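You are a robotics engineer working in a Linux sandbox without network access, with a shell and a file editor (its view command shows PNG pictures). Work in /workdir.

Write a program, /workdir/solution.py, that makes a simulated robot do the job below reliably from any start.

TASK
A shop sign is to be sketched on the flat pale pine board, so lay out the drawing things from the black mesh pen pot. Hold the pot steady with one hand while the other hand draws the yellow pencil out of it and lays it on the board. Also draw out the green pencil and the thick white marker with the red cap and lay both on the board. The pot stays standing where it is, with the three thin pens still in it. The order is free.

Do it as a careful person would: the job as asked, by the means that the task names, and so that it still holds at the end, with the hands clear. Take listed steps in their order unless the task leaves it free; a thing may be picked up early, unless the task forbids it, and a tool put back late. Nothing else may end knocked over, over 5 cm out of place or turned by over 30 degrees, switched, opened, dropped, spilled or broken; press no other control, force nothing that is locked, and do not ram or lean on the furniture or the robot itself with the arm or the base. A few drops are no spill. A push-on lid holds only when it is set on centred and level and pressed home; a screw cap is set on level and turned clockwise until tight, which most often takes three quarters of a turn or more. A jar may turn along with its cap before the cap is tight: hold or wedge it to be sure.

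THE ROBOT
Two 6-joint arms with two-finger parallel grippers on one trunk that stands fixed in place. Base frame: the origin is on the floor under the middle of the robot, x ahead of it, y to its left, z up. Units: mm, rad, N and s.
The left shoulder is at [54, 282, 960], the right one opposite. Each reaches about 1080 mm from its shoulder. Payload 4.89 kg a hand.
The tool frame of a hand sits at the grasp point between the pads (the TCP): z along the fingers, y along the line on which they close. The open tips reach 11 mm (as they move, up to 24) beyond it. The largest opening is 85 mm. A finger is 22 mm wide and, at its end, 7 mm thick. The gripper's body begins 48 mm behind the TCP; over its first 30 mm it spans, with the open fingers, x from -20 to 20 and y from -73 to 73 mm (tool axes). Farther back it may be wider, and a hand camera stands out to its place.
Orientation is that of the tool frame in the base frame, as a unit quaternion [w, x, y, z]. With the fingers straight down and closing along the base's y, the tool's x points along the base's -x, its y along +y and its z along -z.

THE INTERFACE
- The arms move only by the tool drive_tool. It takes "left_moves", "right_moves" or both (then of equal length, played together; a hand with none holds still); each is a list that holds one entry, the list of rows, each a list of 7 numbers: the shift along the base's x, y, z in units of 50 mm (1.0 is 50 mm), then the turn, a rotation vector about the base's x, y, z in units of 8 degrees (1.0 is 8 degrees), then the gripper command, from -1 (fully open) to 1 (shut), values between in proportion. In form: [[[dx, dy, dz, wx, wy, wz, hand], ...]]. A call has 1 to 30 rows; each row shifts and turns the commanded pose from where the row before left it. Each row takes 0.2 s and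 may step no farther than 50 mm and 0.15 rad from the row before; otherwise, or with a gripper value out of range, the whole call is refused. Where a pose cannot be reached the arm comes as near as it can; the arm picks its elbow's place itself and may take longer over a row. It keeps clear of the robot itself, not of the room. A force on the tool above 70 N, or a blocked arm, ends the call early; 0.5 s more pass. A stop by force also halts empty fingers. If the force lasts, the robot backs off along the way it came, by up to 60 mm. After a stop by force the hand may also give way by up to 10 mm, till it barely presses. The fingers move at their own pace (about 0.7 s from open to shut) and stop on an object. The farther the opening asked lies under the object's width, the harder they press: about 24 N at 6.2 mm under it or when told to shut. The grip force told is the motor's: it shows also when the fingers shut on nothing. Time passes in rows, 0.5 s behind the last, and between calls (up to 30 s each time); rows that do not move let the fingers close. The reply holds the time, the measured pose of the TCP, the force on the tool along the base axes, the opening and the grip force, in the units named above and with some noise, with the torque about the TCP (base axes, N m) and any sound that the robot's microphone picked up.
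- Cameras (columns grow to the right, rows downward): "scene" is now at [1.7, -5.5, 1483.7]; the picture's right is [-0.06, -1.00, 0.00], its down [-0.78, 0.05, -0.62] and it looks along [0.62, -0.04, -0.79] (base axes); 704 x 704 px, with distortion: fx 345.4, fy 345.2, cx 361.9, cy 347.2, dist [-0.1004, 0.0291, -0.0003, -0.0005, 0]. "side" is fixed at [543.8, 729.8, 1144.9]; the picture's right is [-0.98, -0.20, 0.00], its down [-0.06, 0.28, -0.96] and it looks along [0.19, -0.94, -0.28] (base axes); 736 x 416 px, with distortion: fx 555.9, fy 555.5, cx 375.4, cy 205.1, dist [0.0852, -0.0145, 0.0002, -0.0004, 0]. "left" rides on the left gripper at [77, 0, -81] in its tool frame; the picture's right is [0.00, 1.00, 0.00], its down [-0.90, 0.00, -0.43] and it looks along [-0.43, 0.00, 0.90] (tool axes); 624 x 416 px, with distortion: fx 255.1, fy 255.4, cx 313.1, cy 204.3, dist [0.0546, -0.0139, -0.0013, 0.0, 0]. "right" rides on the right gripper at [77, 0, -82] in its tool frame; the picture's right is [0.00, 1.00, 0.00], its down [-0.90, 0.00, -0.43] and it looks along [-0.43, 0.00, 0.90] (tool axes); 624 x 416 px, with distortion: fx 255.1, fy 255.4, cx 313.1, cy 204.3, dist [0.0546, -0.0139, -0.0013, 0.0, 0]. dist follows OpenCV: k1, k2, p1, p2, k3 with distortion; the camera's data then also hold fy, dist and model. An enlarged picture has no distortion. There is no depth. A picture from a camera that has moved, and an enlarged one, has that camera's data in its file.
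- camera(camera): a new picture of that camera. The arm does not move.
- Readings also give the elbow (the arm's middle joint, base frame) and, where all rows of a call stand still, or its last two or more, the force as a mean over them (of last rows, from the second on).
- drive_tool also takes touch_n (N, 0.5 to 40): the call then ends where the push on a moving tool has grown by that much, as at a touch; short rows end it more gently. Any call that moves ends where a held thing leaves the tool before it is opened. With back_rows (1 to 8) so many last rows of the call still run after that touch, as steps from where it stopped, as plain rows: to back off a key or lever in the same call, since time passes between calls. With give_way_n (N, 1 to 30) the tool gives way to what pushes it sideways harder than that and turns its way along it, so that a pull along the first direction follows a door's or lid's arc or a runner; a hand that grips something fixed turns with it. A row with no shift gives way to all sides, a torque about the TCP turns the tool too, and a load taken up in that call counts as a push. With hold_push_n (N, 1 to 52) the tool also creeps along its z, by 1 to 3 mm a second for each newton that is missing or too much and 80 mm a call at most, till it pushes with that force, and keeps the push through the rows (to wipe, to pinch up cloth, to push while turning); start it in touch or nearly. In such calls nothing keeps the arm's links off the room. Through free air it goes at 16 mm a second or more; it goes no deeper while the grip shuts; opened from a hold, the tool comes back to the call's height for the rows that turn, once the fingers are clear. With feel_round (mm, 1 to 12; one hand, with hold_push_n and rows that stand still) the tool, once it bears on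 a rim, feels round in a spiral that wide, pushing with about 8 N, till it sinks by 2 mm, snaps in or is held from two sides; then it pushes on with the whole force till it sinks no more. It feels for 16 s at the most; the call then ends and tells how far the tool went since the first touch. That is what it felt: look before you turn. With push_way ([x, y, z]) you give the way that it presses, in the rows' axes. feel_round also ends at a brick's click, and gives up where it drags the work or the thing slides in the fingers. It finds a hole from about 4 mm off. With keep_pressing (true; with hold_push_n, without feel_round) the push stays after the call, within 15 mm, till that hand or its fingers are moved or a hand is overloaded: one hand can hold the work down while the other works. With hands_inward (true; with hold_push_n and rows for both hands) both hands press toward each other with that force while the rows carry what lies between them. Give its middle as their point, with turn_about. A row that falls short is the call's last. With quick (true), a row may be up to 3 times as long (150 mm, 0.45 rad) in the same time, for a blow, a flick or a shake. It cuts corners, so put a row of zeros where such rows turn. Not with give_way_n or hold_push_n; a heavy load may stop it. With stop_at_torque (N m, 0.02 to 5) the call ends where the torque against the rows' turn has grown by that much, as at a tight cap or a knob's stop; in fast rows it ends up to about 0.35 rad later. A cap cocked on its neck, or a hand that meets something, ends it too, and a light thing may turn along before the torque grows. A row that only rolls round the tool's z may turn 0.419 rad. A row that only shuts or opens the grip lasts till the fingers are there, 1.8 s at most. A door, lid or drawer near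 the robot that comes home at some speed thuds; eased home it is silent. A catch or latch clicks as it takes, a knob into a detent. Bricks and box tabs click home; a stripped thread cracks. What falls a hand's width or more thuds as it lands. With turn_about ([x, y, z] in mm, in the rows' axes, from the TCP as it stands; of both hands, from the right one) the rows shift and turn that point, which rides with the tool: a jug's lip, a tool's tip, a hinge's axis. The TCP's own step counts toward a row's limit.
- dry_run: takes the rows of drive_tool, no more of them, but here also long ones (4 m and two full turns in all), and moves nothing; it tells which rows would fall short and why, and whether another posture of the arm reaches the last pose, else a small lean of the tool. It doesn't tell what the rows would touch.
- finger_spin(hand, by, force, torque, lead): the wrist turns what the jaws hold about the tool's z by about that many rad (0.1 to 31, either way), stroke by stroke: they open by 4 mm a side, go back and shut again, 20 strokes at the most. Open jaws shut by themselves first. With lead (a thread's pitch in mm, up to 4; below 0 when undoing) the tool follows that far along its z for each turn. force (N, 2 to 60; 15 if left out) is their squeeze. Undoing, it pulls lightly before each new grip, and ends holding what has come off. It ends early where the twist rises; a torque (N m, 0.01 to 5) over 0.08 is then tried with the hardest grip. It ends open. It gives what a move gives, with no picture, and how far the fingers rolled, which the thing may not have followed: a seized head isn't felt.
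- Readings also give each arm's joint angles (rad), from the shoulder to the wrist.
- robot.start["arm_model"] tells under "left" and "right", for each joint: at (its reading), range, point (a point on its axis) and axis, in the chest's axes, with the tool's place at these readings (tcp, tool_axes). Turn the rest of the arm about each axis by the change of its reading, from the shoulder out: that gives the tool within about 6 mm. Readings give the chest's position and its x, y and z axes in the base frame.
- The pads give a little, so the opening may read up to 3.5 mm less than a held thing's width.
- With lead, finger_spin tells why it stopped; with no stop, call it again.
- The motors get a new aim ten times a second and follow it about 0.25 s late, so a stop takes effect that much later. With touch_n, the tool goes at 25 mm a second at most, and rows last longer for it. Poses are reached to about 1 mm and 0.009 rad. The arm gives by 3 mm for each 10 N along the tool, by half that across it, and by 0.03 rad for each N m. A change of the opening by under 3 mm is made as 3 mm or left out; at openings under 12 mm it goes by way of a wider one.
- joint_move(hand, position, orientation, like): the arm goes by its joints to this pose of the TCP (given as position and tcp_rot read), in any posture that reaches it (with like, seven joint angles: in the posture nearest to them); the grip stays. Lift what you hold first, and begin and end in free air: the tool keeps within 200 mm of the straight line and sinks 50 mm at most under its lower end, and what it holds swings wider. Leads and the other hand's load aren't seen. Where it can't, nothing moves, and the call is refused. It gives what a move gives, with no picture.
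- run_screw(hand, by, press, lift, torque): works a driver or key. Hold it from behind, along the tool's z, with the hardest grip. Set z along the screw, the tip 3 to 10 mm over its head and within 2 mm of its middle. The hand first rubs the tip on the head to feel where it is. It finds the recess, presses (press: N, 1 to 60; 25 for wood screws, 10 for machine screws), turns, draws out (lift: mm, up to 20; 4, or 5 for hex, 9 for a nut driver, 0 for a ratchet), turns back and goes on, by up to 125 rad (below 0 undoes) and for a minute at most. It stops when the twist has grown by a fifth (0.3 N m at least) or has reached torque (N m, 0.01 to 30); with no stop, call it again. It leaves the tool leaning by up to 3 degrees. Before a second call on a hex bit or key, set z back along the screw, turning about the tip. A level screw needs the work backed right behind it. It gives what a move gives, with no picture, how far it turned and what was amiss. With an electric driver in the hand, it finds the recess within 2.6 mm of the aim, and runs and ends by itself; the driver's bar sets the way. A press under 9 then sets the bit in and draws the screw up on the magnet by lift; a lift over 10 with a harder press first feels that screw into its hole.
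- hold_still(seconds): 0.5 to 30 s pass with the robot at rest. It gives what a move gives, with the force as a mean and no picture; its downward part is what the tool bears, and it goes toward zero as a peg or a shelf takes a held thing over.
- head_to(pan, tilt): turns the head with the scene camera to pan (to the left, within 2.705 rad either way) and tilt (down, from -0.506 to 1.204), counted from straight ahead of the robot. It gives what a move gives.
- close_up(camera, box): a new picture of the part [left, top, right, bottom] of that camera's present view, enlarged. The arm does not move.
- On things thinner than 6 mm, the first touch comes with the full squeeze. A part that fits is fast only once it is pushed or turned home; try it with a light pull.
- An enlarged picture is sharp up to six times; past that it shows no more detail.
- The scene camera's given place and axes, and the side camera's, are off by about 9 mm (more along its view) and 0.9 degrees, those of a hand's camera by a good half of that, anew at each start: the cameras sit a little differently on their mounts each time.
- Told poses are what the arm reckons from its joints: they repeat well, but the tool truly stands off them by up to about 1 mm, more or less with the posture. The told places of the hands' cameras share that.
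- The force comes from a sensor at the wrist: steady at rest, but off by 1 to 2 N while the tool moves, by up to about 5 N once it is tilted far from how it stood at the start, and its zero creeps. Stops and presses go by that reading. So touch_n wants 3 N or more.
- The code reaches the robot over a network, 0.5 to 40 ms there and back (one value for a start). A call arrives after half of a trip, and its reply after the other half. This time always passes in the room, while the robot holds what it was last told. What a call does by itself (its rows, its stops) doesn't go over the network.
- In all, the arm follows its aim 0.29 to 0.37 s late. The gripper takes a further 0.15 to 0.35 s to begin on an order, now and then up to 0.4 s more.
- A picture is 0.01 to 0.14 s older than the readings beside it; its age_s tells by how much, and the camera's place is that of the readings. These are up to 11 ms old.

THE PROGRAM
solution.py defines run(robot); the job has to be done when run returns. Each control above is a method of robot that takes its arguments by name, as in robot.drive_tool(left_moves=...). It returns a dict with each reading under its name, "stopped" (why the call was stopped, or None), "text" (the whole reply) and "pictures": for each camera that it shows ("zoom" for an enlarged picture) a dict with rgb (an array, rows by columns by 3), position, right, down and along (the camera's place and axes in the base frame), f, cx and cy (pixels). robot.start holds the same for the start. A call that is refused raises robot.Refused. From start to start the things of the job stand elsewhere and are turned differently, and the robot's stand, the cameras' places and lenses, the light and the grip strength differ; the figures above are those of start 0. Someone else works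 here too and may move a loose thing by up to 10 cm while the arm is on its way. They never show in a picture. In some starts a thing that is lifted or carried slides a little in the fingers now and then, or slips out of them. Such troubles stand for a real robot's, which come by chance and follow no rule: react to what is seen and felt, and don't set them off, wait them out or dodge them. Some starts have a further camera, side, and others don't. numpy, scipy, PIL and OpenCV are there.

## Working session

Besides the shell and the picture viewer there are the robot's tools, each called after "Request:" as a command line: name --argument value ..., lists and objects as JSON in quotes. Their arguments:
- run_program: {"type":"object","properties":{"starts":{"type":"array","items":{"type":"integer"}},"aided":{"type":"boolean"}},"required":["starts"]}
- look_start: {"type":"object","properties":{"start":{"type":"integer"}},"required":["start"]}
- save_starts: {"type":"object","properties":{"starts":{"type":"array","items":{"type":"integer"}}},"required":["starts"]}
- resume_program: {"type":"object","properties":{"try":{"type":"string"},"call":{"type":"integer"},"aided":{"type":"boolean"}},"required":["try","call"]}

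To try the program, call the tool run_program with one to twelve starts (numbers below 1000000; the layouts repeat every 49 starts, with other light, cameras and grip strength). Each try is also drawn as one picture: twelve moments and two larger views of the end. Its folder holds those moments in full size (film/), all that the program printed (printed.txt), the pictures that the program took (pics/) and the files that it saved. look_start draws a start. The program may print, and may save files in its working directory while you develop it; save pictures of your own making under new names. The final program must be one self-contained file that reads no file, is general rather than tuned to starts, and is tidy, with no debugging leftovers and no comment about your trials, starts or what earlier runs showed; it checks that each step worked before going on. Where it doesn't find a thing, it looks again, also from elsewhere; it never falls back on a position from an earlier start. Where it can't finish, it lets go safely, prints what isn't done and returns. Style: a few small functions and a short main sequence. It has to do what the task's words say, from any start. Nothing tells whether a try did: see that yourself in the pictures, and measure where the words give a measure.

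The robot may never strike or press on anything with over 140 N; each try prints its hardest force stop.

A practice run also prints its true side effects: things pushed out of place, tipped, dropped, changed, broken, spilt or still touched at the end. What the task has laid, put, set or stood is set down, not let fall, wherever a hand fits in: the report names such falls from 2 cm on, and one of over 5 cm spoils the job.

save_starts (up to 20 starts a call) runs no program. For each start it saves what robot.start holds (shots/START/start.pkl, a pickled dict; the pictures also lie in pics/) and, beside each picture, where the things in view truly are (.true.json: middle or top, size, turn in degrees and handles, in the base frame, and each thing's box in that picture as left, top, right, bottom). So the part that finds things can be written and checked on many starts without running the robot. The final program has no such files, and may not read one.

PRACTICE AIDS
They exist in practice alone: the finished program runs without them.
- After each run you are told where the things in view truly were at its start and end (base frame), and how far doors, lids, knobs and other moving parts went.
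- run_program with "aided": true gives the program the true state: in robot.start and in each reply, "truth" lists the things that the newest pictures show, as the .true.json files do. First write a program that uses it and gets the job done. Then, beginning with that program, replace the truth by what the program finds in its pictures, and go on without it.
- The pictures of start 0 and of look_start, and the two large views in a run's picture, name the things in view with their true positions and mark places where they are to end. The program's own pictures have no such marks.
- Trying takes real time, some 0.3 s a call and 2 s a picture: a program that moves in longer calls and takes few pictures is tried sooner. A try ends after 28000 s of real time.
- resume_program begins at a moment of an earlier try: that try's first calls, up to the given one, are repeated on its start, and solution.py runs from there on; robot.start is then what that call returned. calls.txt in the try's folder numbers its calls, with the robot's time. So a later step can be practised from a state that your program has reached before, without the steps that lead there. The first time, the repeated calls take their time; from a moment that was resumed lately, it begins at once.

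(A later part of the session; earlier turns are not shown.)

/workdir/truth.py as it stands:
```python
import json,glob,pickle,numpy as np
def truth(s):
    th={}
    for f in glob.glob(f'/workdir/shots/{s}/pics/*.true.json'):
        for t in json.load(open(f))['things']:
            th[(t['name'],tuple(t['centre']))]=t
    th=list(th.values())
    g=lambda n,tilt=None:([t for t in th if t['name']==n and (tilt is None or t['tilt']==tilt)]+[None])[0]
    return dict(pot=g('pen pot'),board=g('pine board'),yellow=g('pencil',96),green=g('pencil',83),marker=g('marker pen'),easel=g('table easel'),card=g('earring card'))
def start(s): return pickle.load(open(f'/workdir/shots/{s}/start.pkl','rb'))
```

View /workdir/pics/m.png

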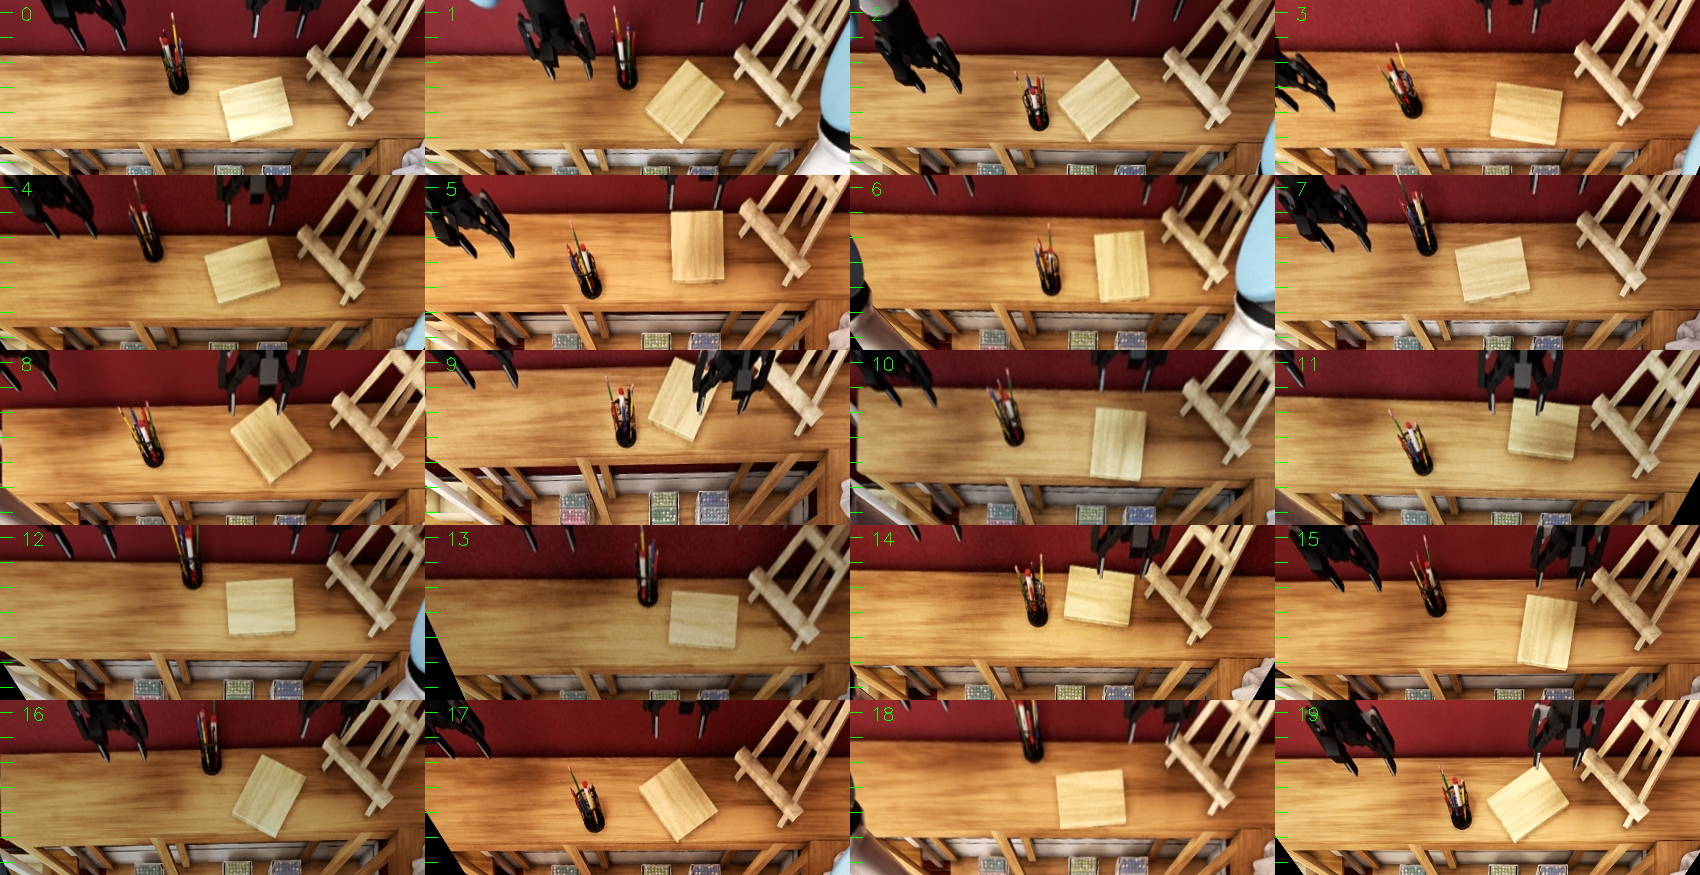

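```bash
mkdir -p /workdir/src; cd /workdir; cat > src/kin.py <<'E'
import numpy as np, cv2
from scipy.spatial.transform import Rotation
UP = np.array([0.0, 0.0, 1.0])
MIRROR = {"right": np.array([1.0, 1.0, 1.0]), "left": np.array([1.0, -1.0, 1.0])}
ARM_BASE = np.array([60.0, -420.0, 960.0])
UPPER, FORE, OFFSET, WRIST, TOOL = 425.0, 392.0, 134.0, 100.0, 242.0
LIMITS = np.array([[-1.2, -1.2, 0.16, -1.1, 0.25, -2.98], [1.6, 1.9, 2.75, 4.7, 2.85, 2.98]])

def unit(v):
    return v / np.linalg.norm(v, axis=-1, keepdims=True)
def dot(a, b):
    return np.sum(a * b, axis=-1)
def level(heading):
    return np.stack([np.cos(heading), np.sin(heading), 0 * heading], -1)

def joints_for(hand, p, R):
    m = MIRROR[hand]
    x, z = R[..., 0] * m, R[..., 2] * m
    c = p * m - TOOL * z - ARM_BASE
    with np.errstate(invalid="ignore"):
        q1 = np.arctan2(c[..., 1], c[..., 0]) - np.arcsin(OFFSET / np.hypot(c[..., 0], c[..., 1]))
        e, n = level(q1), level(q1 + np.pi / 2)
        tip = np.arctan2(dot(z, e), -z[..., 2])
        r, h = dot(c, e) - WRIST * np.cos(tip), c[..., 2] - WRIST * np.sin(tip)
        q3 = np.arccos((r * r + h * h - UPPER ** 2 - FORE ** 2) / (2 * UPPER * FORE))
        q2 = np.arctan2(r, h) - np.arctan2(FORE * np.sin(q3), UPPER + FORE * np.cos(q3))
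        x0 = -np.cos(tip)[..., None] * e - np.sin(tip)[..., None] * UP
        q6 = np.arctan2(dot(x, np.cross(z, x0)), dot(x, x0))
        q = np.stack([q1, q2, q3, q2 + q3 + tip, np.arccos(dot(z, n)), q6], -1)
    return np.where(np.all((q > LIMITS[0]) & (q < LIMITS[1]), -1, keepdims=True), q, np.nan)

def pose_at(hand, q):
    q1, q2, q3, q4, q5, q6 = np.moveaxis(q[..., None], -2, 0)
    e, n = level(q1[..., 0]), level(q1[..., 0] + np.pi / 2)
    ray = lambda a: np.sin(a) * e + np.cos(a) * UP
    a = ray(q2 + q3 - q4 + np.pi / 2)
    z = np.cos(q5) * n + np.sin(q5) * ray(q2 + q3 - q4 + np.pi)
    x = -np.cos(q6) * a - np.sin(q6) * np.cross(z, a)
    elbow = ARM_BASE + UPPER * ray(q2)
    wrist = elbow + FORE * ray(q2 + q3)
    centre = wrist + OFFSET * n + WRIST * a
    m = MIRROR[hand]
    links = np.stack([elbow + 138 * n, elbow, wrist, wrist + OFFSET * n, centre, centre + 110 * z], -2)
    return (centre + TOOL * z) * m, np.stack([x * m, np.cross(z * m, x * m), z * m], -1), links * m

def reading(r, hand):
    R = Rotation.from_quat(r[hand + "_tcp_rot"], scalar_first=True).as_matrix()
    return np.array(r[hand + "_position"]), R

def tool_axes(heading, pitch):
    heading, pitch = np.broadcast_arrays(np.radians(heading), np.radians(pitch))
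    z = level(heading) * np.cos(pitch)[..., None] - UP * np.sin(pitch)[..., None]
    y = level(heading + np.pi / 2)
    return np.stack([np.cross(y, z), y, z], -1)
E
cat > t_k.py <<'E'
from src.kin import *
from truth import *
for s in (0,3,9):
    d=start(s)
    for h in ('left','right'):
        p,R=reading(d,h);q=joints_for(h,p,R);qt=np.delete(d[h+'_joint angles'],2)
        p2,R2,l=pose_at(h,qt);print(np.round(q-qt,3),np.round(p2-p,1),np.abs(R2-R).max().round(4),(l[1]-d[h+'_elbow']).round())
rng=np.random.default_rng(0);q=rng.uniform(LIMITS[0],LIMITS[1],(1000,6))
p,R,_=pose_at('left',q);q2=joints_for('left',p,R);print(np.mean(np.abs(q2-q).max(1)<1e-6))
E
python3 t_k.py
cat src/kin.py > solution.py; cat >> solution.py <<'E'
import pickle,time
def proj(p,P):
    d=np.asarray(P,float)-p['position']; z=d@p['along']; x=d@p['right']/z; y=d@p['down']/z
    k=p.get('dist',[0]*5); r=x*x+y*y; s=1+k[0]*r+k[1]*r*r
    return np.array([p['cx']+p['f']*x*s,p['cy']+p['f']*y*s]),z
def go(robot,r,h,P,R,g,**k):
    q0=joints_for(h,*reading(r,h));q1=joints_for(h,np.array(P,float),R)
    for n in range(1,31):
        p,RR,_=pose_at(h,np.linspace(q0,q1,n+1))
        d=np.diff(p,axis=0);w=Rotation.from_matrix(RR[1:]@RR[:-1].transpose(0,2,1)).as_rotvec()
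        if np.linalg.norm(d,axis=1).max()<45 and np.linalg.norm(w,axis=1).max()<.14:break
    rows=np.c_[d/50,w/np.radians(8),np.full(n,g)].tolist()
    r=robot.drive_tool(**{h+'_moves':[rows]},**k)
    p,q=reading(r,h); print(h,n,(p-P).round(1),Rotation.from_matrix(R@q.T).as_rotvec().round(3),r['stopped'],r['clock'],r[h+'_joint angles'],q1.round(2),r[h+'_contact_force'])
    return r
def run(robot):
    s=r=robot.start
    out=[]
    def shot(cam,c,hh):
        p=s['pictures'][cam]; u,z=proj(p,c); h=hh*p['f']/z
        out.append((dict(robot.close_up(camera=cam,box=[int(u[0]-h),int(u[1]-h),int(u[0]+h),int(u[1]+h)])['pictures']['zoom']),{k:v for k,v in r.items() if k!='pictures'}))
    r=go(robot,r,'right',[450,-450,1050],tool_axes(0,90),1)
    P=np.array([620,330,950])
    r=go(robot,r,'left',P,tool_axes(130,90),1); shot('side',P+[0,0,50],90)
    r=go(robot,r,'left',P,tool_axes(0,90),1)
    r=go(robot,r,'left',[880,400,900],tool_axes(0,25),1)
    r=go(robot,r,'left',[950,400,900],tool_axes(0,25),1,touch_n=4)
    print(r['text'])
    r=go(robot,r,'left',[800,400,900],tool_axes(0,25),1)
    r=go(robot,r,'right',[600,-200,1000],tool_axes(20,60),1)
    r=go(robot,r,'left',[450,500,1050],tool_axes(0,90),1)
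    r=go(robot,r,'right',[840,320,960],tool_axes(50,25),1)
    r=go(robot,r,'right',[815,295,1000],tool_axes(50,25),1)
E
```

```text
[ 0.001  0.    -0.     0.    -0.     0.001] [-0.   0.5  0.1] 0.0002 [0. 7. 0.]
[-0.    -0.001  0.002  0.001 -0.002  0.001] [ 0.6 -0.2  0.2] 0.0016 [ 2. -7. -1.]
[ 0.001  0.001 -0.001 -0.001 -0.     0.001] [-0.1  0.6  0.3] 0.0017 [-4.  6. -0.]
[-0.    -0.001  0.001  0.     0.    -0.   ] [0.1 0.4 0.1] 0.0001 [ 3. -6. -1.]
[ 0.     0.001 -0.     0.001 -0.     0.   ] [-0.4  0.1  0.3] 0.0002 [-2.  7. -0.]
[-0.001  0.     0.001 -0.001 -0.     0.001] [0.3 0.5 0.6] 0.002 [ 2. -7.  0.]
0.758
```

Request:
run_program --starts '[0]' --aided true

```text
start 0: the program ran to its end; ended at 29 s after 11 calls; force stops 0; side effects: none; picture: runs/006_start0/film.png
truly, at the start (base frame, mm): pen pot middle [810.0, 169.0, 784.0], turned -87.0 degrees; pencil middle [839.0, 154.0, 824.0], turned 154.0 degrees; pine board middle [701.0, -142.0, 745.0], turned 14.0 degrees; pencil middle [781.0, 183.0, 824.0], turned -25.0 degrees; marker pen middle [811.0, 185.0, 806.0], turned 20.0 degrees; pen middle [787.0, 152.0, 810.0], turned 33.0 degrees; pen middle [811.0, 141.0, 810.0], turned 95.0 degrees; pen middle [834.0, 183.0, 810.0], turned -151.0 degrees
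truly, at the end (base frame, mm): pen pot middle [810.0, 169.0, 784.0], turned -87.0 degrees; pencil middle [839.0, 154.0, 824.0], turned 154.0 degrees; pine board middle [701.0, -142.0, 745.0], turned 14.0 degrees; pencil middle [781.0, 183.0, 824.0], turned -25.0 degrees; marker pen middle [811.0, 185.0, 806.0], turned 20.0 degrees; pen middle [834.0, 183.0, 810.0], turned -151.0 degrees; pen middle [787.0, 152.0, 810.0], turned 33.0 degrees; pen middle [811.0, 141.0, 810.0], turned 95.0 degrees; earring card middle [906.0, 420.0, 1306.0], turned -90.0 degrees; earring card middle [906.0, 540.0, 1306.0], turned -90.0 degrees
248, 0.0, 1.799, 2.046, 1.574, 2.192] [-0.08  0.24  1.8   2.05  1.57  2.19] [-0.1, -0.1, 0.4]
left 17 [0.2 0.2 0.1] [ 0. -0. -0.] None 10.9 [-0.08, 0.244, 0.0, 1.803, 2.047, 1.571, -0.08] [-0.08  0.24  1.8   2.05  1.57 -0.08] [-0.2, -0.1, 0.1]
left 11 [-0.1  0.  -0.1] [-0.    -0.003  0.004] None 14.0 [-0.194, 0.86, 0.0, 1.684, 3.667, 1.395, -0.084] [-0.19  0.86  1.68  3.67  1.4  -0.08] [1.0, 0.3, 1.2]
left 2 [-26.2   0.8  -0.7] [ 0.002 -0.003 -0.006] stopped in row 2 (left hand): the force on the tool changed by as much as was asked; the commanded pose now lies on the row's line, as far along as the tool got 16.8 [-0.178, 0.927, 0.0, 1.529, 3.58, 1.415, -0.073] [-0.17  0.97  1.43  3.53  1.42 -0.07] [0.0, 0.4, 0.7]
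clock: 16.8
left_position: [923.8, 400.8, 899.3]
left_tcp_rot: [0.536, -0.003, 0.844, 0.001]
left_contact_force: [0.0, 0.4, 0.7]
left_torque: [0.04, 0.25, -0.02]
left_finger_gap: 0.0
left_grip_force: 17.5
left_joint angles: [-0.178, 0.927, 0.0, 1.529, 3.58, 1.415, -0.073]
left_elbow: [395.9, 473.1, 1215.0]
right_position: [450.1, -449.6, 1049.7]
right_tcp_rot: [0.001, 0.0, 1.0, -0.001]
right_contact_force: [-0.2, 0.1, -0.3]
right_torque: [-0.01, -0.03, 0.0]
right_finger_gap: 0.0
right_grip_force: 18.9
right_joint angles: [-0.424, -0.279, 0.0, 2.047, 1.77, 1.571, -0.424]
right_elbow: [-44.0, -365.2, 1368.9]
left joints allow a turn about the tool's z of: [2.967, -3.142]
chest position: [-0.0, -0.1, 960.0]
chest axes: [[1.0, 0.0, 0.0], [0.0, 1.0, 0.0], [0.0, 0.0, 1.0]]
head pan, tilt: [-0.061, 0.904]
stopped in row 2 (left hand): the force on the tool changed by as much as was asked; the commanded pose now lies on the row's line, as far along as the tool got
left 3 [ 0.  -0.4  0.1] [ 0.001 -0.001  0.003] None 18.3 [-0.222, 0.763, 0.0, 1.939, 3.824, 1.368, -0.096] [-0.22  0.76  1.94  3.83  1.37 -0.09] [1.5, 0.4, 1.2]
right 8 [ 0.2 -0.4  0.2] [0.001 0.001 0.002] None 20.6 [0.103, 0.077, 0.0, 2.098, 2.686, 1.45, -0.213] [ 0.1   0.08  2.1   2.69  1.45 -0.21] [0.1, -1.0, 0.0]
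left 14 [-0.5 -0.1  0.3] [ 0.    0.01 -0.  ] None 24.1 [-0.548, -0.267, 0.0, 2.039, 1.78, 1.566, -0.55] [-0.55 -0.26  2.03  1.77  1.57 -0.55] [0.3, 0.0, -0.3]
right 17 [ 0.  -0.3 -0.8] [ 0.01  -0.003 -0.001] None 28.2 [0.574, 1.377, 0.0, 0.368, 2.854, 1.304, -0.136] [ 0.57  1.38  0.37  2.86  1.3  -0.13] [-1.1, -2.2, 1.0]
right 2 [ 0.4 -0.1  1. ] [-0.008  0.005  0.   ] None 29.4 [0.564, 1.175, 0.0, 0.688, 2.986, 1.288, -0.131] [ 0.56  1.17  0.69  2.98  1.29 -0.13] [-1.1, -1.4, 0.2]
```

```bash
cd /workdir; ls runs; cat runs/*006*/printed.txt | cut -c1-250
```

```text
004_start0
005_start0
006_start0
right 9 [ 0.2  0.3 -0.4] [-0.002  0.004 -0.   ] None 2.6 [-0.426, -0.279, 0.0, 2.049, 1.772, 1.569, -0.426] [-0.43 -0.28  2.05  1.77  1.57 -0.43] [0.2, 0.4, -0.1]
left 17 [ 0.6  0.4 -0.1] [-0.004 -0.003 -0.002] None 6.7 [-0.079, 0.248, 0.0, 1.799, 2.046, 1.574, 2.192] [-0.08  0.24  1.8   2.05  1.57  2.19] [-0.1, -0.1, 0.4]
left 17 [0.2 0.2 0.1] [ 0. -0. -0.] None 10.9 [-0.08, 0.244, 0.0, 1.803, 2.047, 1.571, -0.08] [-0.08  0.24  1.8   2.05  1.57 -0.08] [-0.2, -0.1, 0.1]
left 11 [-0.1  0.  -0.1] [-0.    -0.003  0.004] None 14.0 [-0.194, 0.86, 0.0, 1.684, 3.667, 1.395, -0.084] [-0.19  0.86  1.68  3.67  1.4  -0.08] [1.0, 0.3, 1.2]
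left 2 [-26.2   0.8  -0.7] [ 0.002 -0.003 -0.006] stopped in row 2 (left hand): the force on the tool changed by as much as was asked; the commanded pose now lies on the row's line, as far along as the tool got 16.8 [-0.178, 0.927, 0.0, 1.529, 3.58, 
clock: 16.8
left_position: [923.8, 400.8, 899.3]
left_tcp_rot: [0.536, -0.003, 0.844, 0.001]
left_contact_force: [0.0, 0.4, 0.7]
left_torque: [0.04, 0.25, -0.02]
left_finger_gap: 0.0
left_grip_force: 17.5
left_joint angles: [-0.178, 0.927, 0.0, 1.529, 3.58, 1.415, -0.073]
left_elbow: [395.9, 473.1, 1215.0]
right_position: [450.1, -449.6, 1049.7]
right_tcp_rot: [0.001, 0.0, 1.0, -0.001]
right_contact_force: [-0.2, 0.1, -0.3]
right_torque: [-0.01, -0.03, 0.0]
right_finger_gap: 0.0
right_grip_force: 18.9
right_joint angles: [-0.424, -0.279, 0.0, 2.047, 1.77, 1.571, -0.424]
right_elbow: [-44.0, -365.2, 1368.9]
left joints allow a turn about the tool's z of: [2.967, -3.142]
chest position: [-0.0, -0.1, 960.0]
chest axes: [[1.0, 0.0, 0.0], [0.0, 1.0, 0.0], [0.0, 0.0, 1.0]]
head pan, tilt: [-0.061, 0.904]
stopped in row 2 (left hand): the force on the tool changed by as much as was asked; the commanded pose now lies on the row's line, as far along as the tool got
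left 3 [ 0.  -0.4  0.1] [ 0.001 -0.001  0.003] None 18.3 [-0.222, 0.763, 0.0, 1.939, 3.824, 1.368, -0.096] [-0.22  0.76  1.94  3.83  1.37 -0.09] [1.5, 0.4, 1.2]
right 8 [ 0.2 -0.4  0.2] [0.001 0.001 0.002] None 20.6 [0.103, 0.077, 0.0, 2.098, 2.686, 1.45, -0.213] [ 0.1   0.08  2.1   2.69  1.45 -0.21] [0.1, -1.0, 0.0]
left 14 [-0.5 -0.1  0.3] [ 0.    0.01 -0.  ] None 24.1 [-0.548, -0.267, 0.0, 2.039, 1.78, 1.566, -0.55] [-0.55 -0.26  2.03  1.77  1.57 -0.55] [0.3, 0.0, -0.3]
right 17 [ 0.  -0.3 -0.8] [ 0.01  -0.003 -0.001] None 28.2 [0.574, 1.377, 0.0, 0.368, 2.854, 1.304, -0.136] [ 0.57  1.38  0.37  2.86  1.3  -0.13] [-1.1, -2.2, 1.0]
right 2 [ 0.4 -0.1  1. ] [-0.008  0.005  0.   ] None 29.4 [0.564, 1.175, 0.0, 0.688, 2.986, 1.288, -0.131] [ 0.56  1.17  0.69  2.98  1.29 -0.13] [-1.1, -1.4, 0.2]
```

```bash
cd /workdir; python3 - <<'E'
from PIL import Image
import glob
a=Image.open(glob.glob('runs/006_start0/pics/*zoom.png')[0]);fs=sorted(glob.glob('runs/006_start0/film/*'));print(fs,Image.open(fs[0]).size,Image.open('runs/006_start0/film.png').size)
W=Image.new('RGB',(1500,520));W.paste(a,(0,0));W.paste(Image.open(fs[-1]).convert('RGB'),(740,0));W.save('pics/m.png')
E
```

```text
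['runs/006_start0/film/00_0s.png', 'runs/006_start0/film/01_0s.png', 'runs/006_start0/film/02_7s.png', 'runs/006_start0/film/03_7s.png', 'runs/006_start0/film/04_14s.png', 'runs/006_start0/film/05_14s.png', 'runs/006_start0/film/06_21s.png', 'runs/006_start0/film/07_21s.png', 'runs/006_start0/film/08_28s.png', 'runs/006_start0/film/09_28s.png', 'runs/006_start0/film/10_29s.png', 'runs/006_start0/film/11_29s.png'] (640, 400) (1280, 1000)
```

View /workdir/pics/m.png

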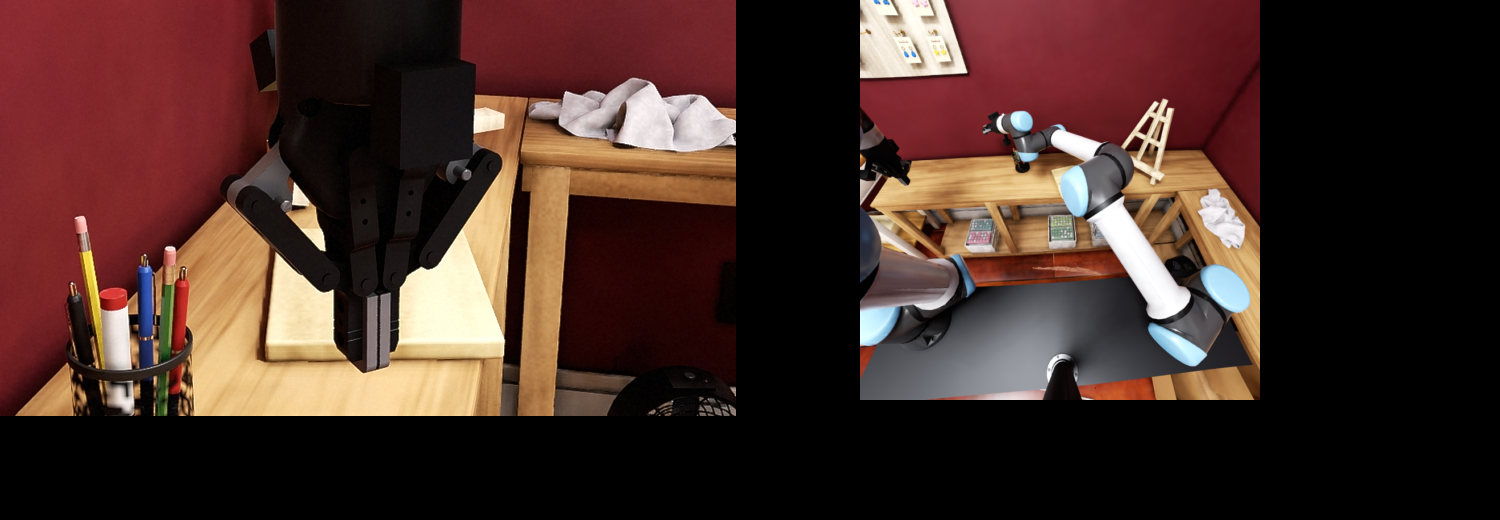

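```bash
cd /workdir; cat src/kin.py > solution.py; cat >> solution.py <<'E'
import pickle,time
def proj(p,P):
    d=np.asarray(P,float)-p['position']; z=d@p['along']; x=d@p['right']/z; y=d@p['down']/z
    k=p.get('dist',[0]*5); r=x*x+y*y; s=1+k[0]*r+k[1]*r*r
    return np.array([p['cx']+p['f']*x*s,p['cy']+p['f']*y*s]),z
def go(robot,r,h,P,R,g,**k):
    q0=joints_for(h,*reading(r,h));q1=joints_for(h,np.array(P,float),R)
    for n in range(1,31):
        p,RR,_=pose_at(h,np.linspace(q0,q1,n+1))
        d=np.diff(p,axis=0);w=Rotation.from_matrix(RR[1:]@RR[:-1].transpose(0,2,1)).as_rotvec()
        if np.linalg.norm(d,axis=1).max()<45 and np.linalg.norm(w,axis=1).max()<.14:break
    rows=np.c_[d/50,w/np.radians(8),np.full(n,g)].tolist()
    r=robot.drive_tool(**{h+'_moves':[rows]},**k)
    if r['stopped']: print(r['stopped'])
    return r
def view(T,heading,el,d):
    R=tool_axes(heading,el+25.5)
    return T-d*tool_axes(heading,el)[:,2]-R@[77,0,-81],R
def run(robot):
    s=r=robot.start
    out=[]
    th={t['name']:t for t in s['truth']}
    pot=np.array(th['pen pot']['centre']);board=np.array(th['pine board']['centre'])
    def keep(tag,h,z):
        k='zoom' if 'zoom' in z['pictures'] else h
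        p=dict(z['pictures'][k]);p['rgb']=cv2.imencode('.png',p['rgb'])[1]
        out.append(dict(tag=tag,cam=h,pic=p,pose=reading(r,h) if h!='scene' else None,truth=z['truth'],clock=r['clock']))
    park={'right':[450,-450,1050],'left':[450,500,1050]}
    for h in park: r=go(robot,r,h,park[h],tool_axes(0,90),-1)
    keep('full','scene',robot.camera(camera='scene'))
    u,z=proj(s['pictures']['scene'],[780,70,760])
    keep('table','scene',robot.close_up(camera='scene',box=[int(u[0]-180),max(0,int(u[1]-180)),int(u[0]+180),int(u[1]+180)]))
    T=np.array([pot[0],pot[1],825.])
    for h,views in (('left',[(-70,25),(-25,25),(20,25),(-30,45)]),('right',[(20,25),(65,25),(45,45)])):
        for hd,el in views:
            P,R=view(T,hd,el,290)
            if np.isnan(joints_for(h,P,R)[0]) or P[0]>860: print('no',h,hd,el);continue
            r=go(robot,r,h,P,R,-1)
            keep(f'pot {hd} {el}',h,robot.close_up(camera=h,box=[171,110,455,299]))
        if h=='right':
            P,R=view(board+[-20,0,0],10,55,340);r=go(robot,r,h,P,R,-1)
            keep('board',h,robot.camera(camera=h))
        r=go(robot,r,h,park[h],tool_axes(0,90),-1)
    pickle.dump(out,open('views.pkl','wb'))
E
```

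```text
(no output)
```

Request:
run_program --starts '[1,2,4,5,10,13,18,42]' --aided true

```text
start 1: the program ran to its end; ended at 30 s after 22 calls; force stops 0; side effects: none; picture: runs/007_start1/film.png
truly, at the start (base frame, mm): pen pot middle [831.0, 80.0, 784.0], turned -32.0 degrees; pencil middle [859.0, 95.0, 824.0], turned -151.0 degrees; pine board middle [731.0, -148.0, 745.0], turned -131.0 degrees; pencil middle [803.0, 64.0, 824.0], turned 30.0 degrees; marker pen middle [818.0, 90.0, 806.0], turned 74.0 degrees; table easel middle [808.0, -520.0, 938.0], turned -138.0 degrees; pen middle [831.0, 51.0, 810.0], turned 88.0 degrees; pen middle [854.0, 64.0, 810.0], turned 150.0 degrees; pen middle [833.0, 108.0, 810.0], turned -96.0 degrees
truly, at the end (base frame, mm): pen pot middle [831.0, 80.0, 784.0], turned -32.0 degrees; pencil middle [859.0, 95.0, 824.0], turned -151.0 degrees; pine board middle [731.0, -148.0, 745.0], turned -131.0 degrees; pencil middle [803.0, 64.0, 824.0], turned 30.0 degrees; marker pen middle [818.0, 90.0, 806.0], turned 74.0 degrees; table easel middle [808.0, -520.0, 938.0], turned -138.0 degrees

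start 2: the program ran to its end; ended at 28 s after 22 calls; force stops 0; side effects: none; picture: runs/007_start2/film.png
truly, at the start (base frame, mm): pen pot middle [665.0, 143.0, 784.0], turned 23.0 degrees; pencil middle [669.0, 175.0, 824.0], turned -96.0 degrees; pine board middle [741.0, -94.0, 745.0], turned -139.0 degrees; pencil middle [662.0, 111.0, 824.0], turned 85.0 degrees; marker pen middle [649.0, 138.0, 806.0], turned 130.0 degrees; pen middle [643.0, 160.0, 810.0], turned -41.0 degrees; pen middle [691.0, 153.0, 810.0], turned -155.0 degrees; pen middle [689.0, 127.0, 810.0], turned 143.0 degrees; table easel middle [808.0, -520.0, 938.0], turned -138.0 degrees
truly, at the end (base frame, mm): pen pot middle [665.0, 143.0, 784.0], turned 23.0 degrees; pencil middle [669.0, 175.0, 824.0], turned -96.0 degrees; pine board middle [741.0, -94.0, 745.0], turned -139.0 degrees; pencil middle [662.0, 111.0, 824.0], turned 85.0 degrees; marker pen middle [649.0, 138.0, 806.0], turned 130.0 degrees; table easel middle [808.0, -520.0, 938.0], turned -138.0 degrees

start 4: the program ran to its end; ended at 32 s after 22 calls; force stops 0; side effects: none; picture: runs/007_start4/film.png
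truly, at the start (base frame, mm): pen pot middle [855.0, 286.0, 784.0], turned 116.0 degrees; pencil middle [823.0, 288.0, 824.0], turned -3.0 degrees; pine board middle [768.0, -74.0, 745.0], turned -163.0 degrees; pencil middle [887.0, 284.0, 824.0], turned 178.0 degrees; marker pen middle [860.0, 270.0, 806.0], turned -138.0 degrees; pen middle [844.0, 311.0, 810.0], turned -62.0 degrees; pen middle [839.0, 263.0, 810.0], turned 52.0 degrees; pen middle [870.0, 310.0, 810.0], turned -124.0 degrees; earring card middle [906.0, 470.0, 1306.0], turned -90.0 degrees
truly, at the end (base frame, mm): pen pot middle [855.0, 286.0, 784.0], turned 116.0 degrees; pencil middle [823.0, 288.0, 824.0], turned -3.0 degrees; pine board middle [768.0, -74.0, 745.0], turned -163.0 degrees; pencil middle [887.0, 284.0, 824.0], turned 178.0 degrees; marker pen middle [860.0, 270.0, 806.0], turned -138.0 degrees; table easel middle [808.0, -470.0, 938.0], turned -138.0 degrees; dust cloth middle [418.0, -759.0, 756.0], its own corners [[579.0, -820.0, 736.0], [400.0, -809.0, 736.0], [250.0, -709.0, 736.0], [471.0, -701.0, 738.0]], 20% lying open

start 5: the program ran to its end; ended at 29 s after 22 calls; force stops 0; side effects: none; picture: runs/007_start5/film.png
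truly, at the start (base frame, mm): pen pot middle [685.0, 226.0, 784.0], turned 132.0 degrees; pencil middle [654.0, 219.0, 824.0], turned 13.0 degrees; pine board middle [833.0, -187.0, 745.0], turned -89.0 degrees; pencil middle [716.0, 233.0, 824.0], turned -166.0 degrees; marker pen middle [695.0, 212.0, 806.0], turned -121.0 degrees; pen middle [667.0, 247.0, 810.0], turned -46.0 degrees; pen middle [693.0, 253.0, 810.0], turned -108.0 degrees; pen middle [676.0, 199.0, 810.0], turned 68.0 degrees
truly, at the end (base frame, mm): pen pot middle [685.0, 226.0, 784.0], turned 132.0 degrees; pencil middle [654.0, 219.0, 824.0], turned 13.0 degrees; pine board middle [833.0, -187.0, 745.0], turned -89.0 degrees; pencil middle [716.0, 233.0, 824.0], turned -166.0 degrees; marker pen middle [695.0, 212.0, 806.0], turned -121.0 degrees; table easel middle [858.0, -520.0, 938.0], turned -138.0 degrees; pen middle [667.0, 247.0, 810.0], turned -46.0 degrees; pen middle [693.0, 253.0, 810.0], turned -108.0 degrees; pen middle [676.0, 199.0, 810.0], turned 68.0 degrees

start 10: the program ran to its end; ended at 30 s after 22 calls; force stops 0; side effects: none; picture: runs/007_start10/film.png
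truly, at the start (base frame, mm): pen pot middle [788.0, 259.0, 784.0], turned 76.0 degrees; pencil middle [765.0, 281.0, 824.0], turned -43.0 degrees; pine board middle [754.0, -155.0, 745.0], turned 86.0 degrees; pencil middle [811.0, 237.0, 824.0], turned 138.0 degrees; marker pen middle [782.0, 243.0, 806.0], turned -178.0 degrees; pen middle [761.0, 252.0, 810.0], turned 12.0 degrees; pen middle [796.0, 286.0, 810.0], turned -102.0 degrees; pen middle [815.0, 268.0, 810.0], turned -164.0 degrees
truly, at the end (base frame, mm): pen pot middle [788.0, 259.0, 784.0], turned 76.0 degrees; pencil middle [765.0, 281.0, 824.0], turned -43.0 degrees; pine board middle [754.0, -155.0, 745.0], turned 86.0 degrees; pencil middle [811.0, 237.0, 824.0], turned 138.0 degrees; marker pen middle [782.0, 243.0, 806.0], turned -178.0 degrees; table easel middle [858.0, -570.0, 938.0], turned -138.0 degrees

start 13: the program ran to its end; ended at 30 s after 22 calls; force stops 0; side effects: none; picture: runs/007_start13/film.png
truly, at the start (base frame, mm): pen pot middle [855.0, -5.0, 784.0], turned -44.0 degrees; pencil middle [886.0, 4.0, 824.0], turned -163.0 degrees; pine board middle [751.0, -221.0, 745.0], turned -5.0 degrees; pencil middle [825.0, -15.0, 824.0], turned 19.0 degrees; marker pen middle [844.0, 8.0, 806.0], turned 63.0 degrees; pen middle [862.0, 22.0, 810.0], turned -108.0 degrees; pen middle [849.0, -34.0, 810.0], turned 76.0 degrees; table easel middle [808.0, -570.0, 938.0], turned -138.0 degrees; pen middle [875.0, -25.0, 810.0], turned 138.0 degrees; earring card middle [906.0, 370.0, 1306.0], turned -90.0 degrees
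truly, at the end (base frame, mm): pen pot middle [855.0, -5.0, 784.0], turned -44.0 degrees; pencil middle [886.0, 4.0, 824.0], turned -163.0 degrees; pine board middle [751.0, -221.0, 745.0], turned -5.0 degrees; pencil middle [825.0, -15.0, 824.0], turned 19.0 degrees; marker pen middle [844.0, 8.0, 806.0], turned 63.0 degrees; table easel middle [808.0, -570.0, 938.0], turned -138.0 degrees

start 18: the program ran to its end; ended at 26 s after 16 calls; force stops 0; side effects: none; picture: runs/007_start18/film.png
truly, at the start (base frame, mm): pen pot middle [935.0, 171.0, 784.0], turned -103.0 degrees; pencil middle [959.0, 149.0, 824.0], turned 138.0 degrees; pine board middle [743.0, -56.0, 745.0], turned -175.0 degrees; pencil middle [911.0, 192.0, 824.0], turned -41.0 degrees; marker pen middle [941.0, 186.0, 806.0], turned 4.0 degrees; earring card middle [956.0, 420.0, 1306.0], turned -90.0 degrees; pen middle [908.0, 161.0, 810.0], turned 17.0 degrees; pen middle [928.0, 143.0, 810.0], turned 79.0 degrees; pen middle [962.0, 178.0, 810.0], turned -167.0 degrees; earring card middle [956.0, 540.0, 1306.0], turned -90.0 degrees; table easel middle [858.0, -520.0, 938.0], turned -138.0 degrees
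truly, at the end (base frame, mm): pen pot middle [935.0, 171.0, 784.0], turned -103.0 degrees; pencil middle [959.0, 149.0, 824.0], turned 138.0 degrees; pine board middle [743.0, -56.0, 745.0], turned -175.0 degrees; pencil middle [911.0, 192.0, 824.0], turned -41.0 degrees; marker pen middle [941.0, 186.0, 806.0], turned 4.0 degrees; table easel middle [858.0, -520.0, 938.0], turned -138.0 degrees
no left -70 25
no right 65 25
no right 45 45

start 42: the program ran to its end; ended at 30 s after 20 calls; force stops 0; side effects: none; picture: runs/007_start42/film.png
truly, at the start (base frame, mm): pen pot middle [864.0, 360.0, 784.0], turned 1.0 degrees; pencil middle [880.0, 388.0, 824.0], turned -118.0 degrees; pine board middle [798.0, -91.0, 745.0], turned -26.0 degrees; pencil middle [849.0, 332.0, 824.0], turned 63.0 degrees; marker pen middle [848.0, 362.0, 806.0], turned 107.0 degrees; pen middle [851.0, 384.0, 810.0], turned -63.0 degrees; pen middle [880.0, 336.0, 810.0], turned 121.0 degrees; pen middle [892.0, 359.0, 810.0], turned -177.0 degrees; earring card middle [906.0, 470.0, 1306.0], turned -90.0 degrees; earring card middle [906.0, 590.0, 1306.0], turned -90.0 degrees
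truly, at the end (base frame, mm): pen pot middle [864.0, 360.0, 784.0], turned 1.0 degrees; pencil middle [880.0, 388.0, 824.0], turned -118.0 degrees; pine board middle [798.0, -91.0, 745.0], turned -26.0 degrees; pencil middle [849.0, 332.0, 824.0], turned 63.0 degrees; marker pen middle [848.0, 362.0, 806.0], turned 107.0 degrees; table easel middle [808.0, -470.0, 938.0], turned -138.0 degrees; dust cloth middle [418.0, -759.0, 756.0], its own corners [[579.0, -820.0, 736.0], [400.0, -809.0, 736.0], [250.0, -709.0, 736.0], [471.0, -701.0, 738.0]], 20% lying open
no right 45 45
```

```bash
cd /workdir; ls runs; du -sh runs; df -h /workdir | tail -1
```

```text
004_start0
005_start0
006_start0
007_start1
007_start10
007_start13
007_start18
007_start2
007_start4
007_start42
007_start5
132M	runs
/dev/vda        252G  1.8G   80G   3% /
```

```bash
cd /workdir; cat >> truth.py <<'E'
import cv2
def views(path):
    out=pickle.load(open(path+'/views.pkl','rb'))
    for v in out: v['pic']['rgb']=cv2.imdecode(v['pic']['rgb'],1)
    return out
def sheet(ims,cols,name='m',w=None):
    if w: ims=[cv2.resize(i,(w,int(w*ims[0].shape[0]/ims[0].shape[1])),interpolation=cv2.INTER_AREA) for i in ims]
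    ims=[np.dstack([i]*3) if i.ndim==2 else i for i in ims]
    ims=ims+[ims[0]*0]*(-len(ims)%cols)
    cv2.imwrite(f'/workdir/pics/{name}.png',np.vstack([np.hstack(ims[i:i+cols]) for i in range(0,len(ims),cols)])[...,::-1])
E
python3 - <<'E'
from truth import *
ims=[]
for s,idx in ((1,(2,3,7,8)),(4,(2,4,5,7)),(10,(2,4,6,8)),(13,(2,3,6,7))):
    v=views(f'runs/007_start{s}')
    ims+=[v[i]['pic']['rgb'] for i in idx]
print(v[2]['pic']['f'],v[2]['pic']['rgb'].shape)
sheet(ims,4,w=480)
E
```

```text
563.0 (414, 624, 3)
```

View /workdir/pics/m.png

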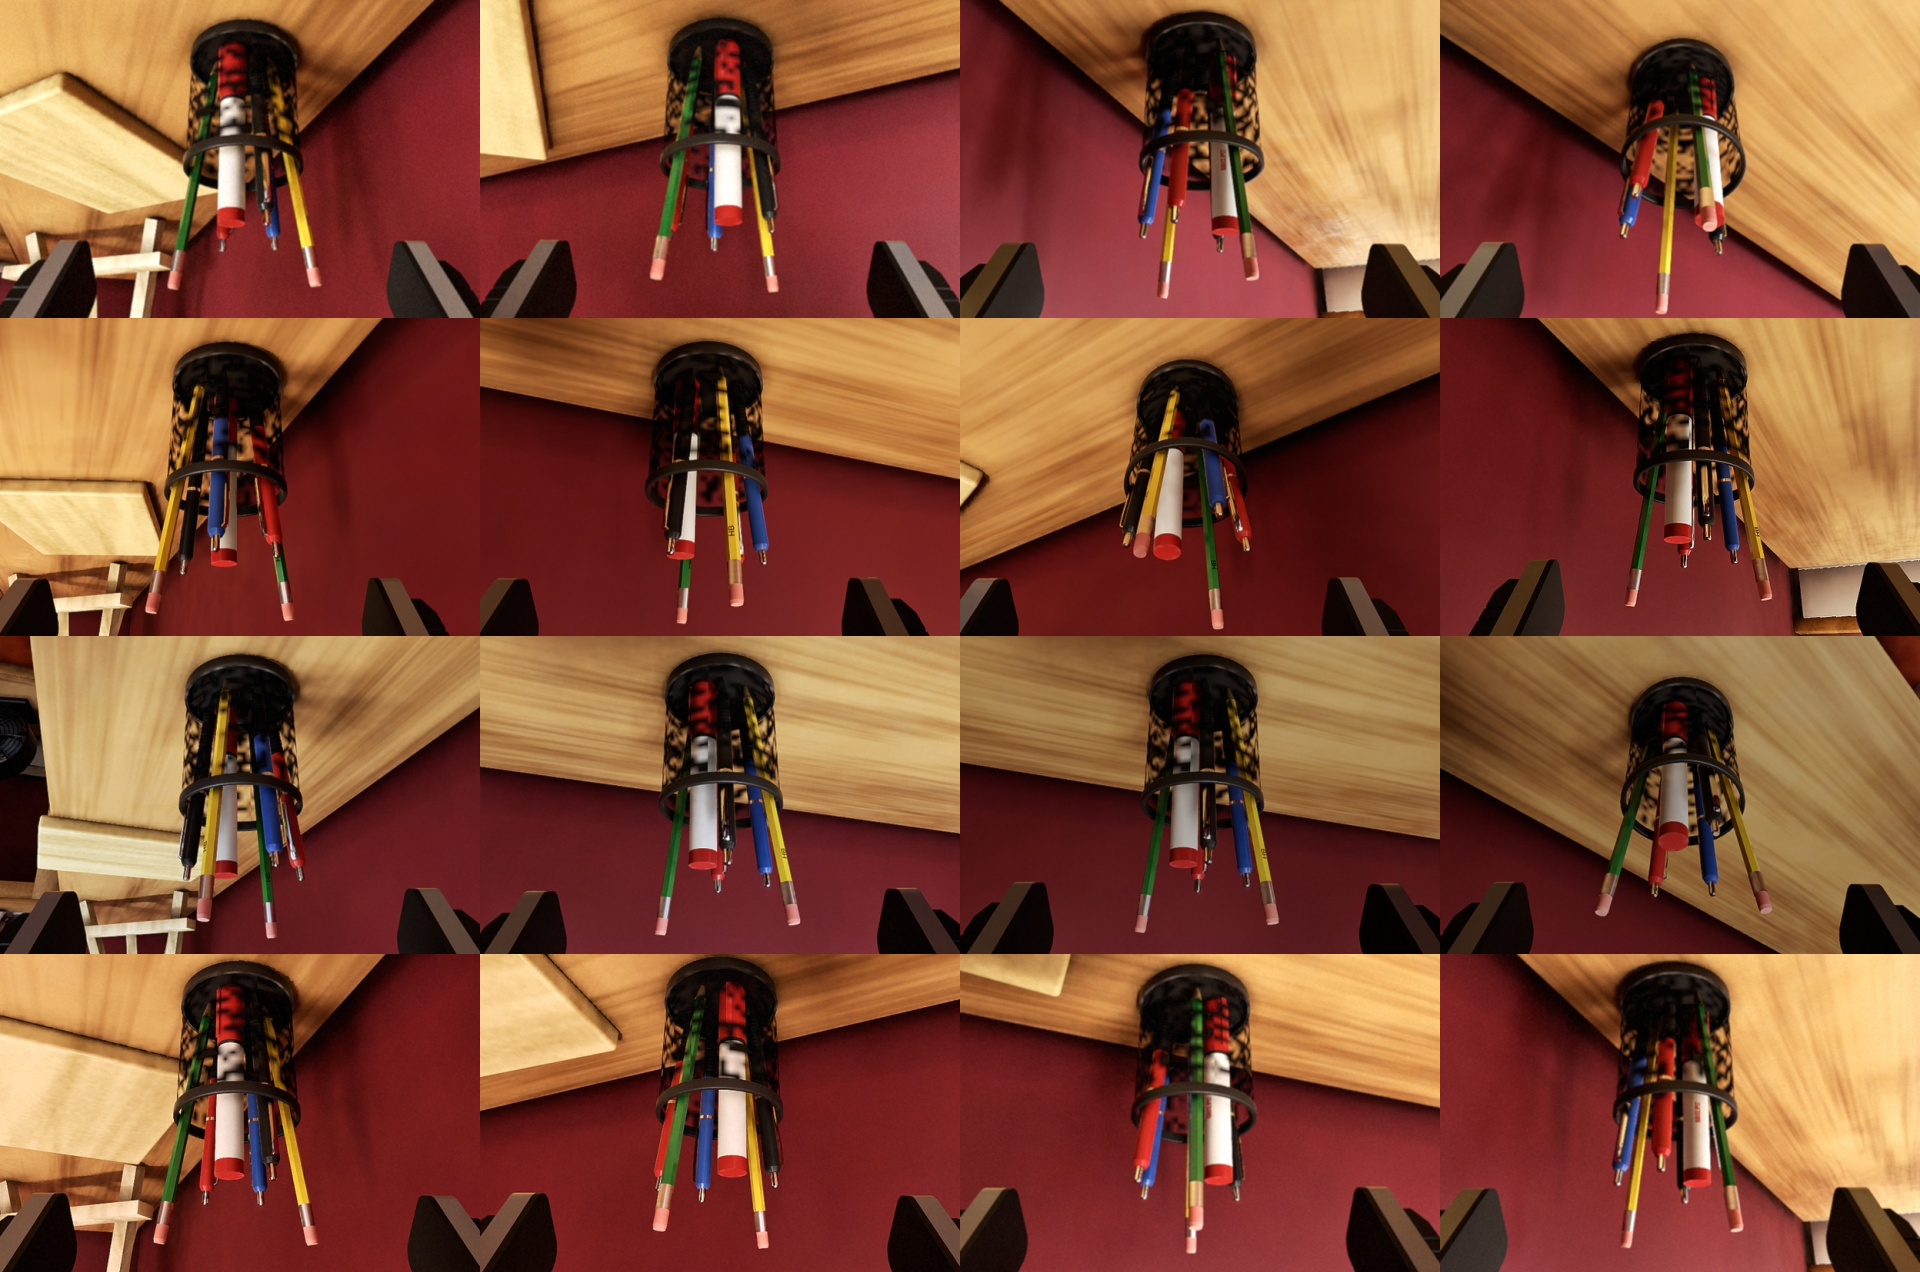

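```bash
cd /workdir; cat > src/vis.py <<'E'
from src.kin import *
from scipy import ndimage, optimize

def project(view, points):
    d = points - view["position"]
    depth = np.maximum(d @ view["along"], 1.0)
    x, y = d @ view["right"] / depth, d @ view["down"] / depth
    k1, k2 = view.get("dist", (0, 0))[:2]
    r2 = np.minimum(x * x + y * y, 3.0)
    scale = view["f"] * (1 + k1 * r2 + k2 * r2 * r2)
    return view["cx"] + x * scale, view["cy"] + y * scale

def sample(view, image, points, outside=0.0):
    u, v = project(view, points)
    return ndimage.map_coordinates(image, [v, u], order=1, cval=outside)

def grid(*axes):
    return np.stack(np.meshgrid(*axes, indexing="ij"), -1).reshape(-1, len(axes))

def climb(score, start, span, rounds=4, steps=5):
    best, span = np.array(start, float), np.array(span, float)
    for _ in range(rounds):
        tries = best + grid(*[np.linspace(-s, s, steps) for s in span])
        values = score(tries)
        best, span = tries[np.argmax(values)], span * 2.2 / (steps - 1) * .9
    return best, values.max()

def pad_outline():
    along = [((x, 42.5, 11), (0, -0.6, 0.8)) for x in np.linspace(-7, 7, 8)]
    back = [((-11, 42.5, z), (-0.5, -0.85, 0)) for z in np.linspace(-14, 7, 8)]
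    tip = [((10.2, y, 10.2), (0.8, 0, 0.6)) for y in np.linspace(43.5, 48, 4)]
    edge = np.array(along + back + tip)
    return np.concatenate([edge, edge * [1, -1, 1]]).transpose(1, 0, 2)

def camera_offset(views):
    points, out = pad_outline()
    def score(offsets, gap):
        total = 0
        for view in views:
            p, R = view["tool"]
            light = np.log(view["rgb"].max(-1) + 25.0)
            light = ndimage.gaussian_filter(light, 1.5*gap)
            at = lambda s: sample(view, light, p + (points + s * out - offsets[:, None]) @ R.T, np.nan)
            total = total + np.nan_to_num(np.tanh(2 * (at(gap) - at(-gap)))).mean(-1)
        return total / len(views)
    coarse, _ = climb(lambda o: score(o, 1.2), (0, 0, 0), (12, 12, 12), rounds=1, steps=21)
    return climb(lambda o: score(o, 0.6), coarse, (2, 2, 2), rounds=3, steps=9)
E
cat > t_cal.py <<'E'
from src.vis import *
from truth import *
import time
ims=[]
for s in (1,2,4,5,10,13,18,42):
    V=views(f'runs/007_start{s}')
    for h in ('left','right'):
        vs=[dict(v['pic'],tool=v['pose']) for v in V if v['cam']==h and v['tag'][:3]=='pot']
        t=time.process_time();o,sc=camera_offset(vs);t=time.process_time()-t
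        print(s,h,o.round(1),round(sc,2),[np.abs(camera_offset([v])[0]-o).max().round(1).item() for v in vs],round(t,1))
        v=vs[0];p,R=v['tool'];im=cv2.resize((255*(v['rgb']/255)**.6).astype('u1'),None,fx=2,fy=2)
        for u,w in zip(*project(v,p+(pad_outline()[0]-o)@R.T)): cv2.circle(im,(int(2*u+1),int(2*w+1)),2,(0,255,0),-1)
        ims.append(np.hstack([im[-250:,:300],im[-250:,-300:]]))
sheet(ims[:6],3)
E
python3 t_cal.py
```

```text
1 left [ 3.8 -0.3 -6.5] 0.51 [2.3, 0.8, 0.4, 1.1] 0.4
1 right [-0.1 -0.2  2.8] 0.55 [0.2, 0.8, 0.5] 0.3
2 left [ 2.9 -1.5 -6.4] 0.52 [1.0, 1.0, 0.6, 0.8] 0.4
2 right [1.2 4.3 0.6] 0.56 [0.4, 0.3, 0.9] 0.3
4 left [ 6.4  7.7 -0.2] 0.5 [2.1, 0.3, 0.3, 0.2] 0.4
4 right [ 5.3 -8.3 -6. ] 0.57 [0.7, 0.3, 0.3] 0.3
5 left [10.1 -4.8 -5.9] 0.46 [0.5, 0.3, 0.5, 0.7] 0.4
5 right [ 3.8 -1.7 -4.7] 0.54 [0.7, 0.9, 0.2] 0.3
10 left [ 2.4 -1.   1.5] 0.52 [0.7, 0.2, 0.3, 0.2] 0.4
10 right [ 3.1 -1.1  0.1] 0.53 [0.5, 0.7, 0.2] 0.3
13 left [-5.4 -0.1  6.1] 0.48 [0.6, 0.5, 0.3, 2.9] 0.4
13 right [-2.8  3.2  2.5] 0.57 [0.5, 0.2, 0.1] 0.3
18 left [ 1.9  3.8 -7.4] 0.54 [0.5, 0.4, 0.8] 0.3
18 right [ 0.6 -0.6 -1.5] 0.59 [0.0] 0.1
42 left [0.2 2.  1.6] 0.44 [1.0, 0.9, 0.7, 0.7] 0.4
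42 right [1.8 4.5 3.2] 0.52 [0.2, 0.2] 0.2
```

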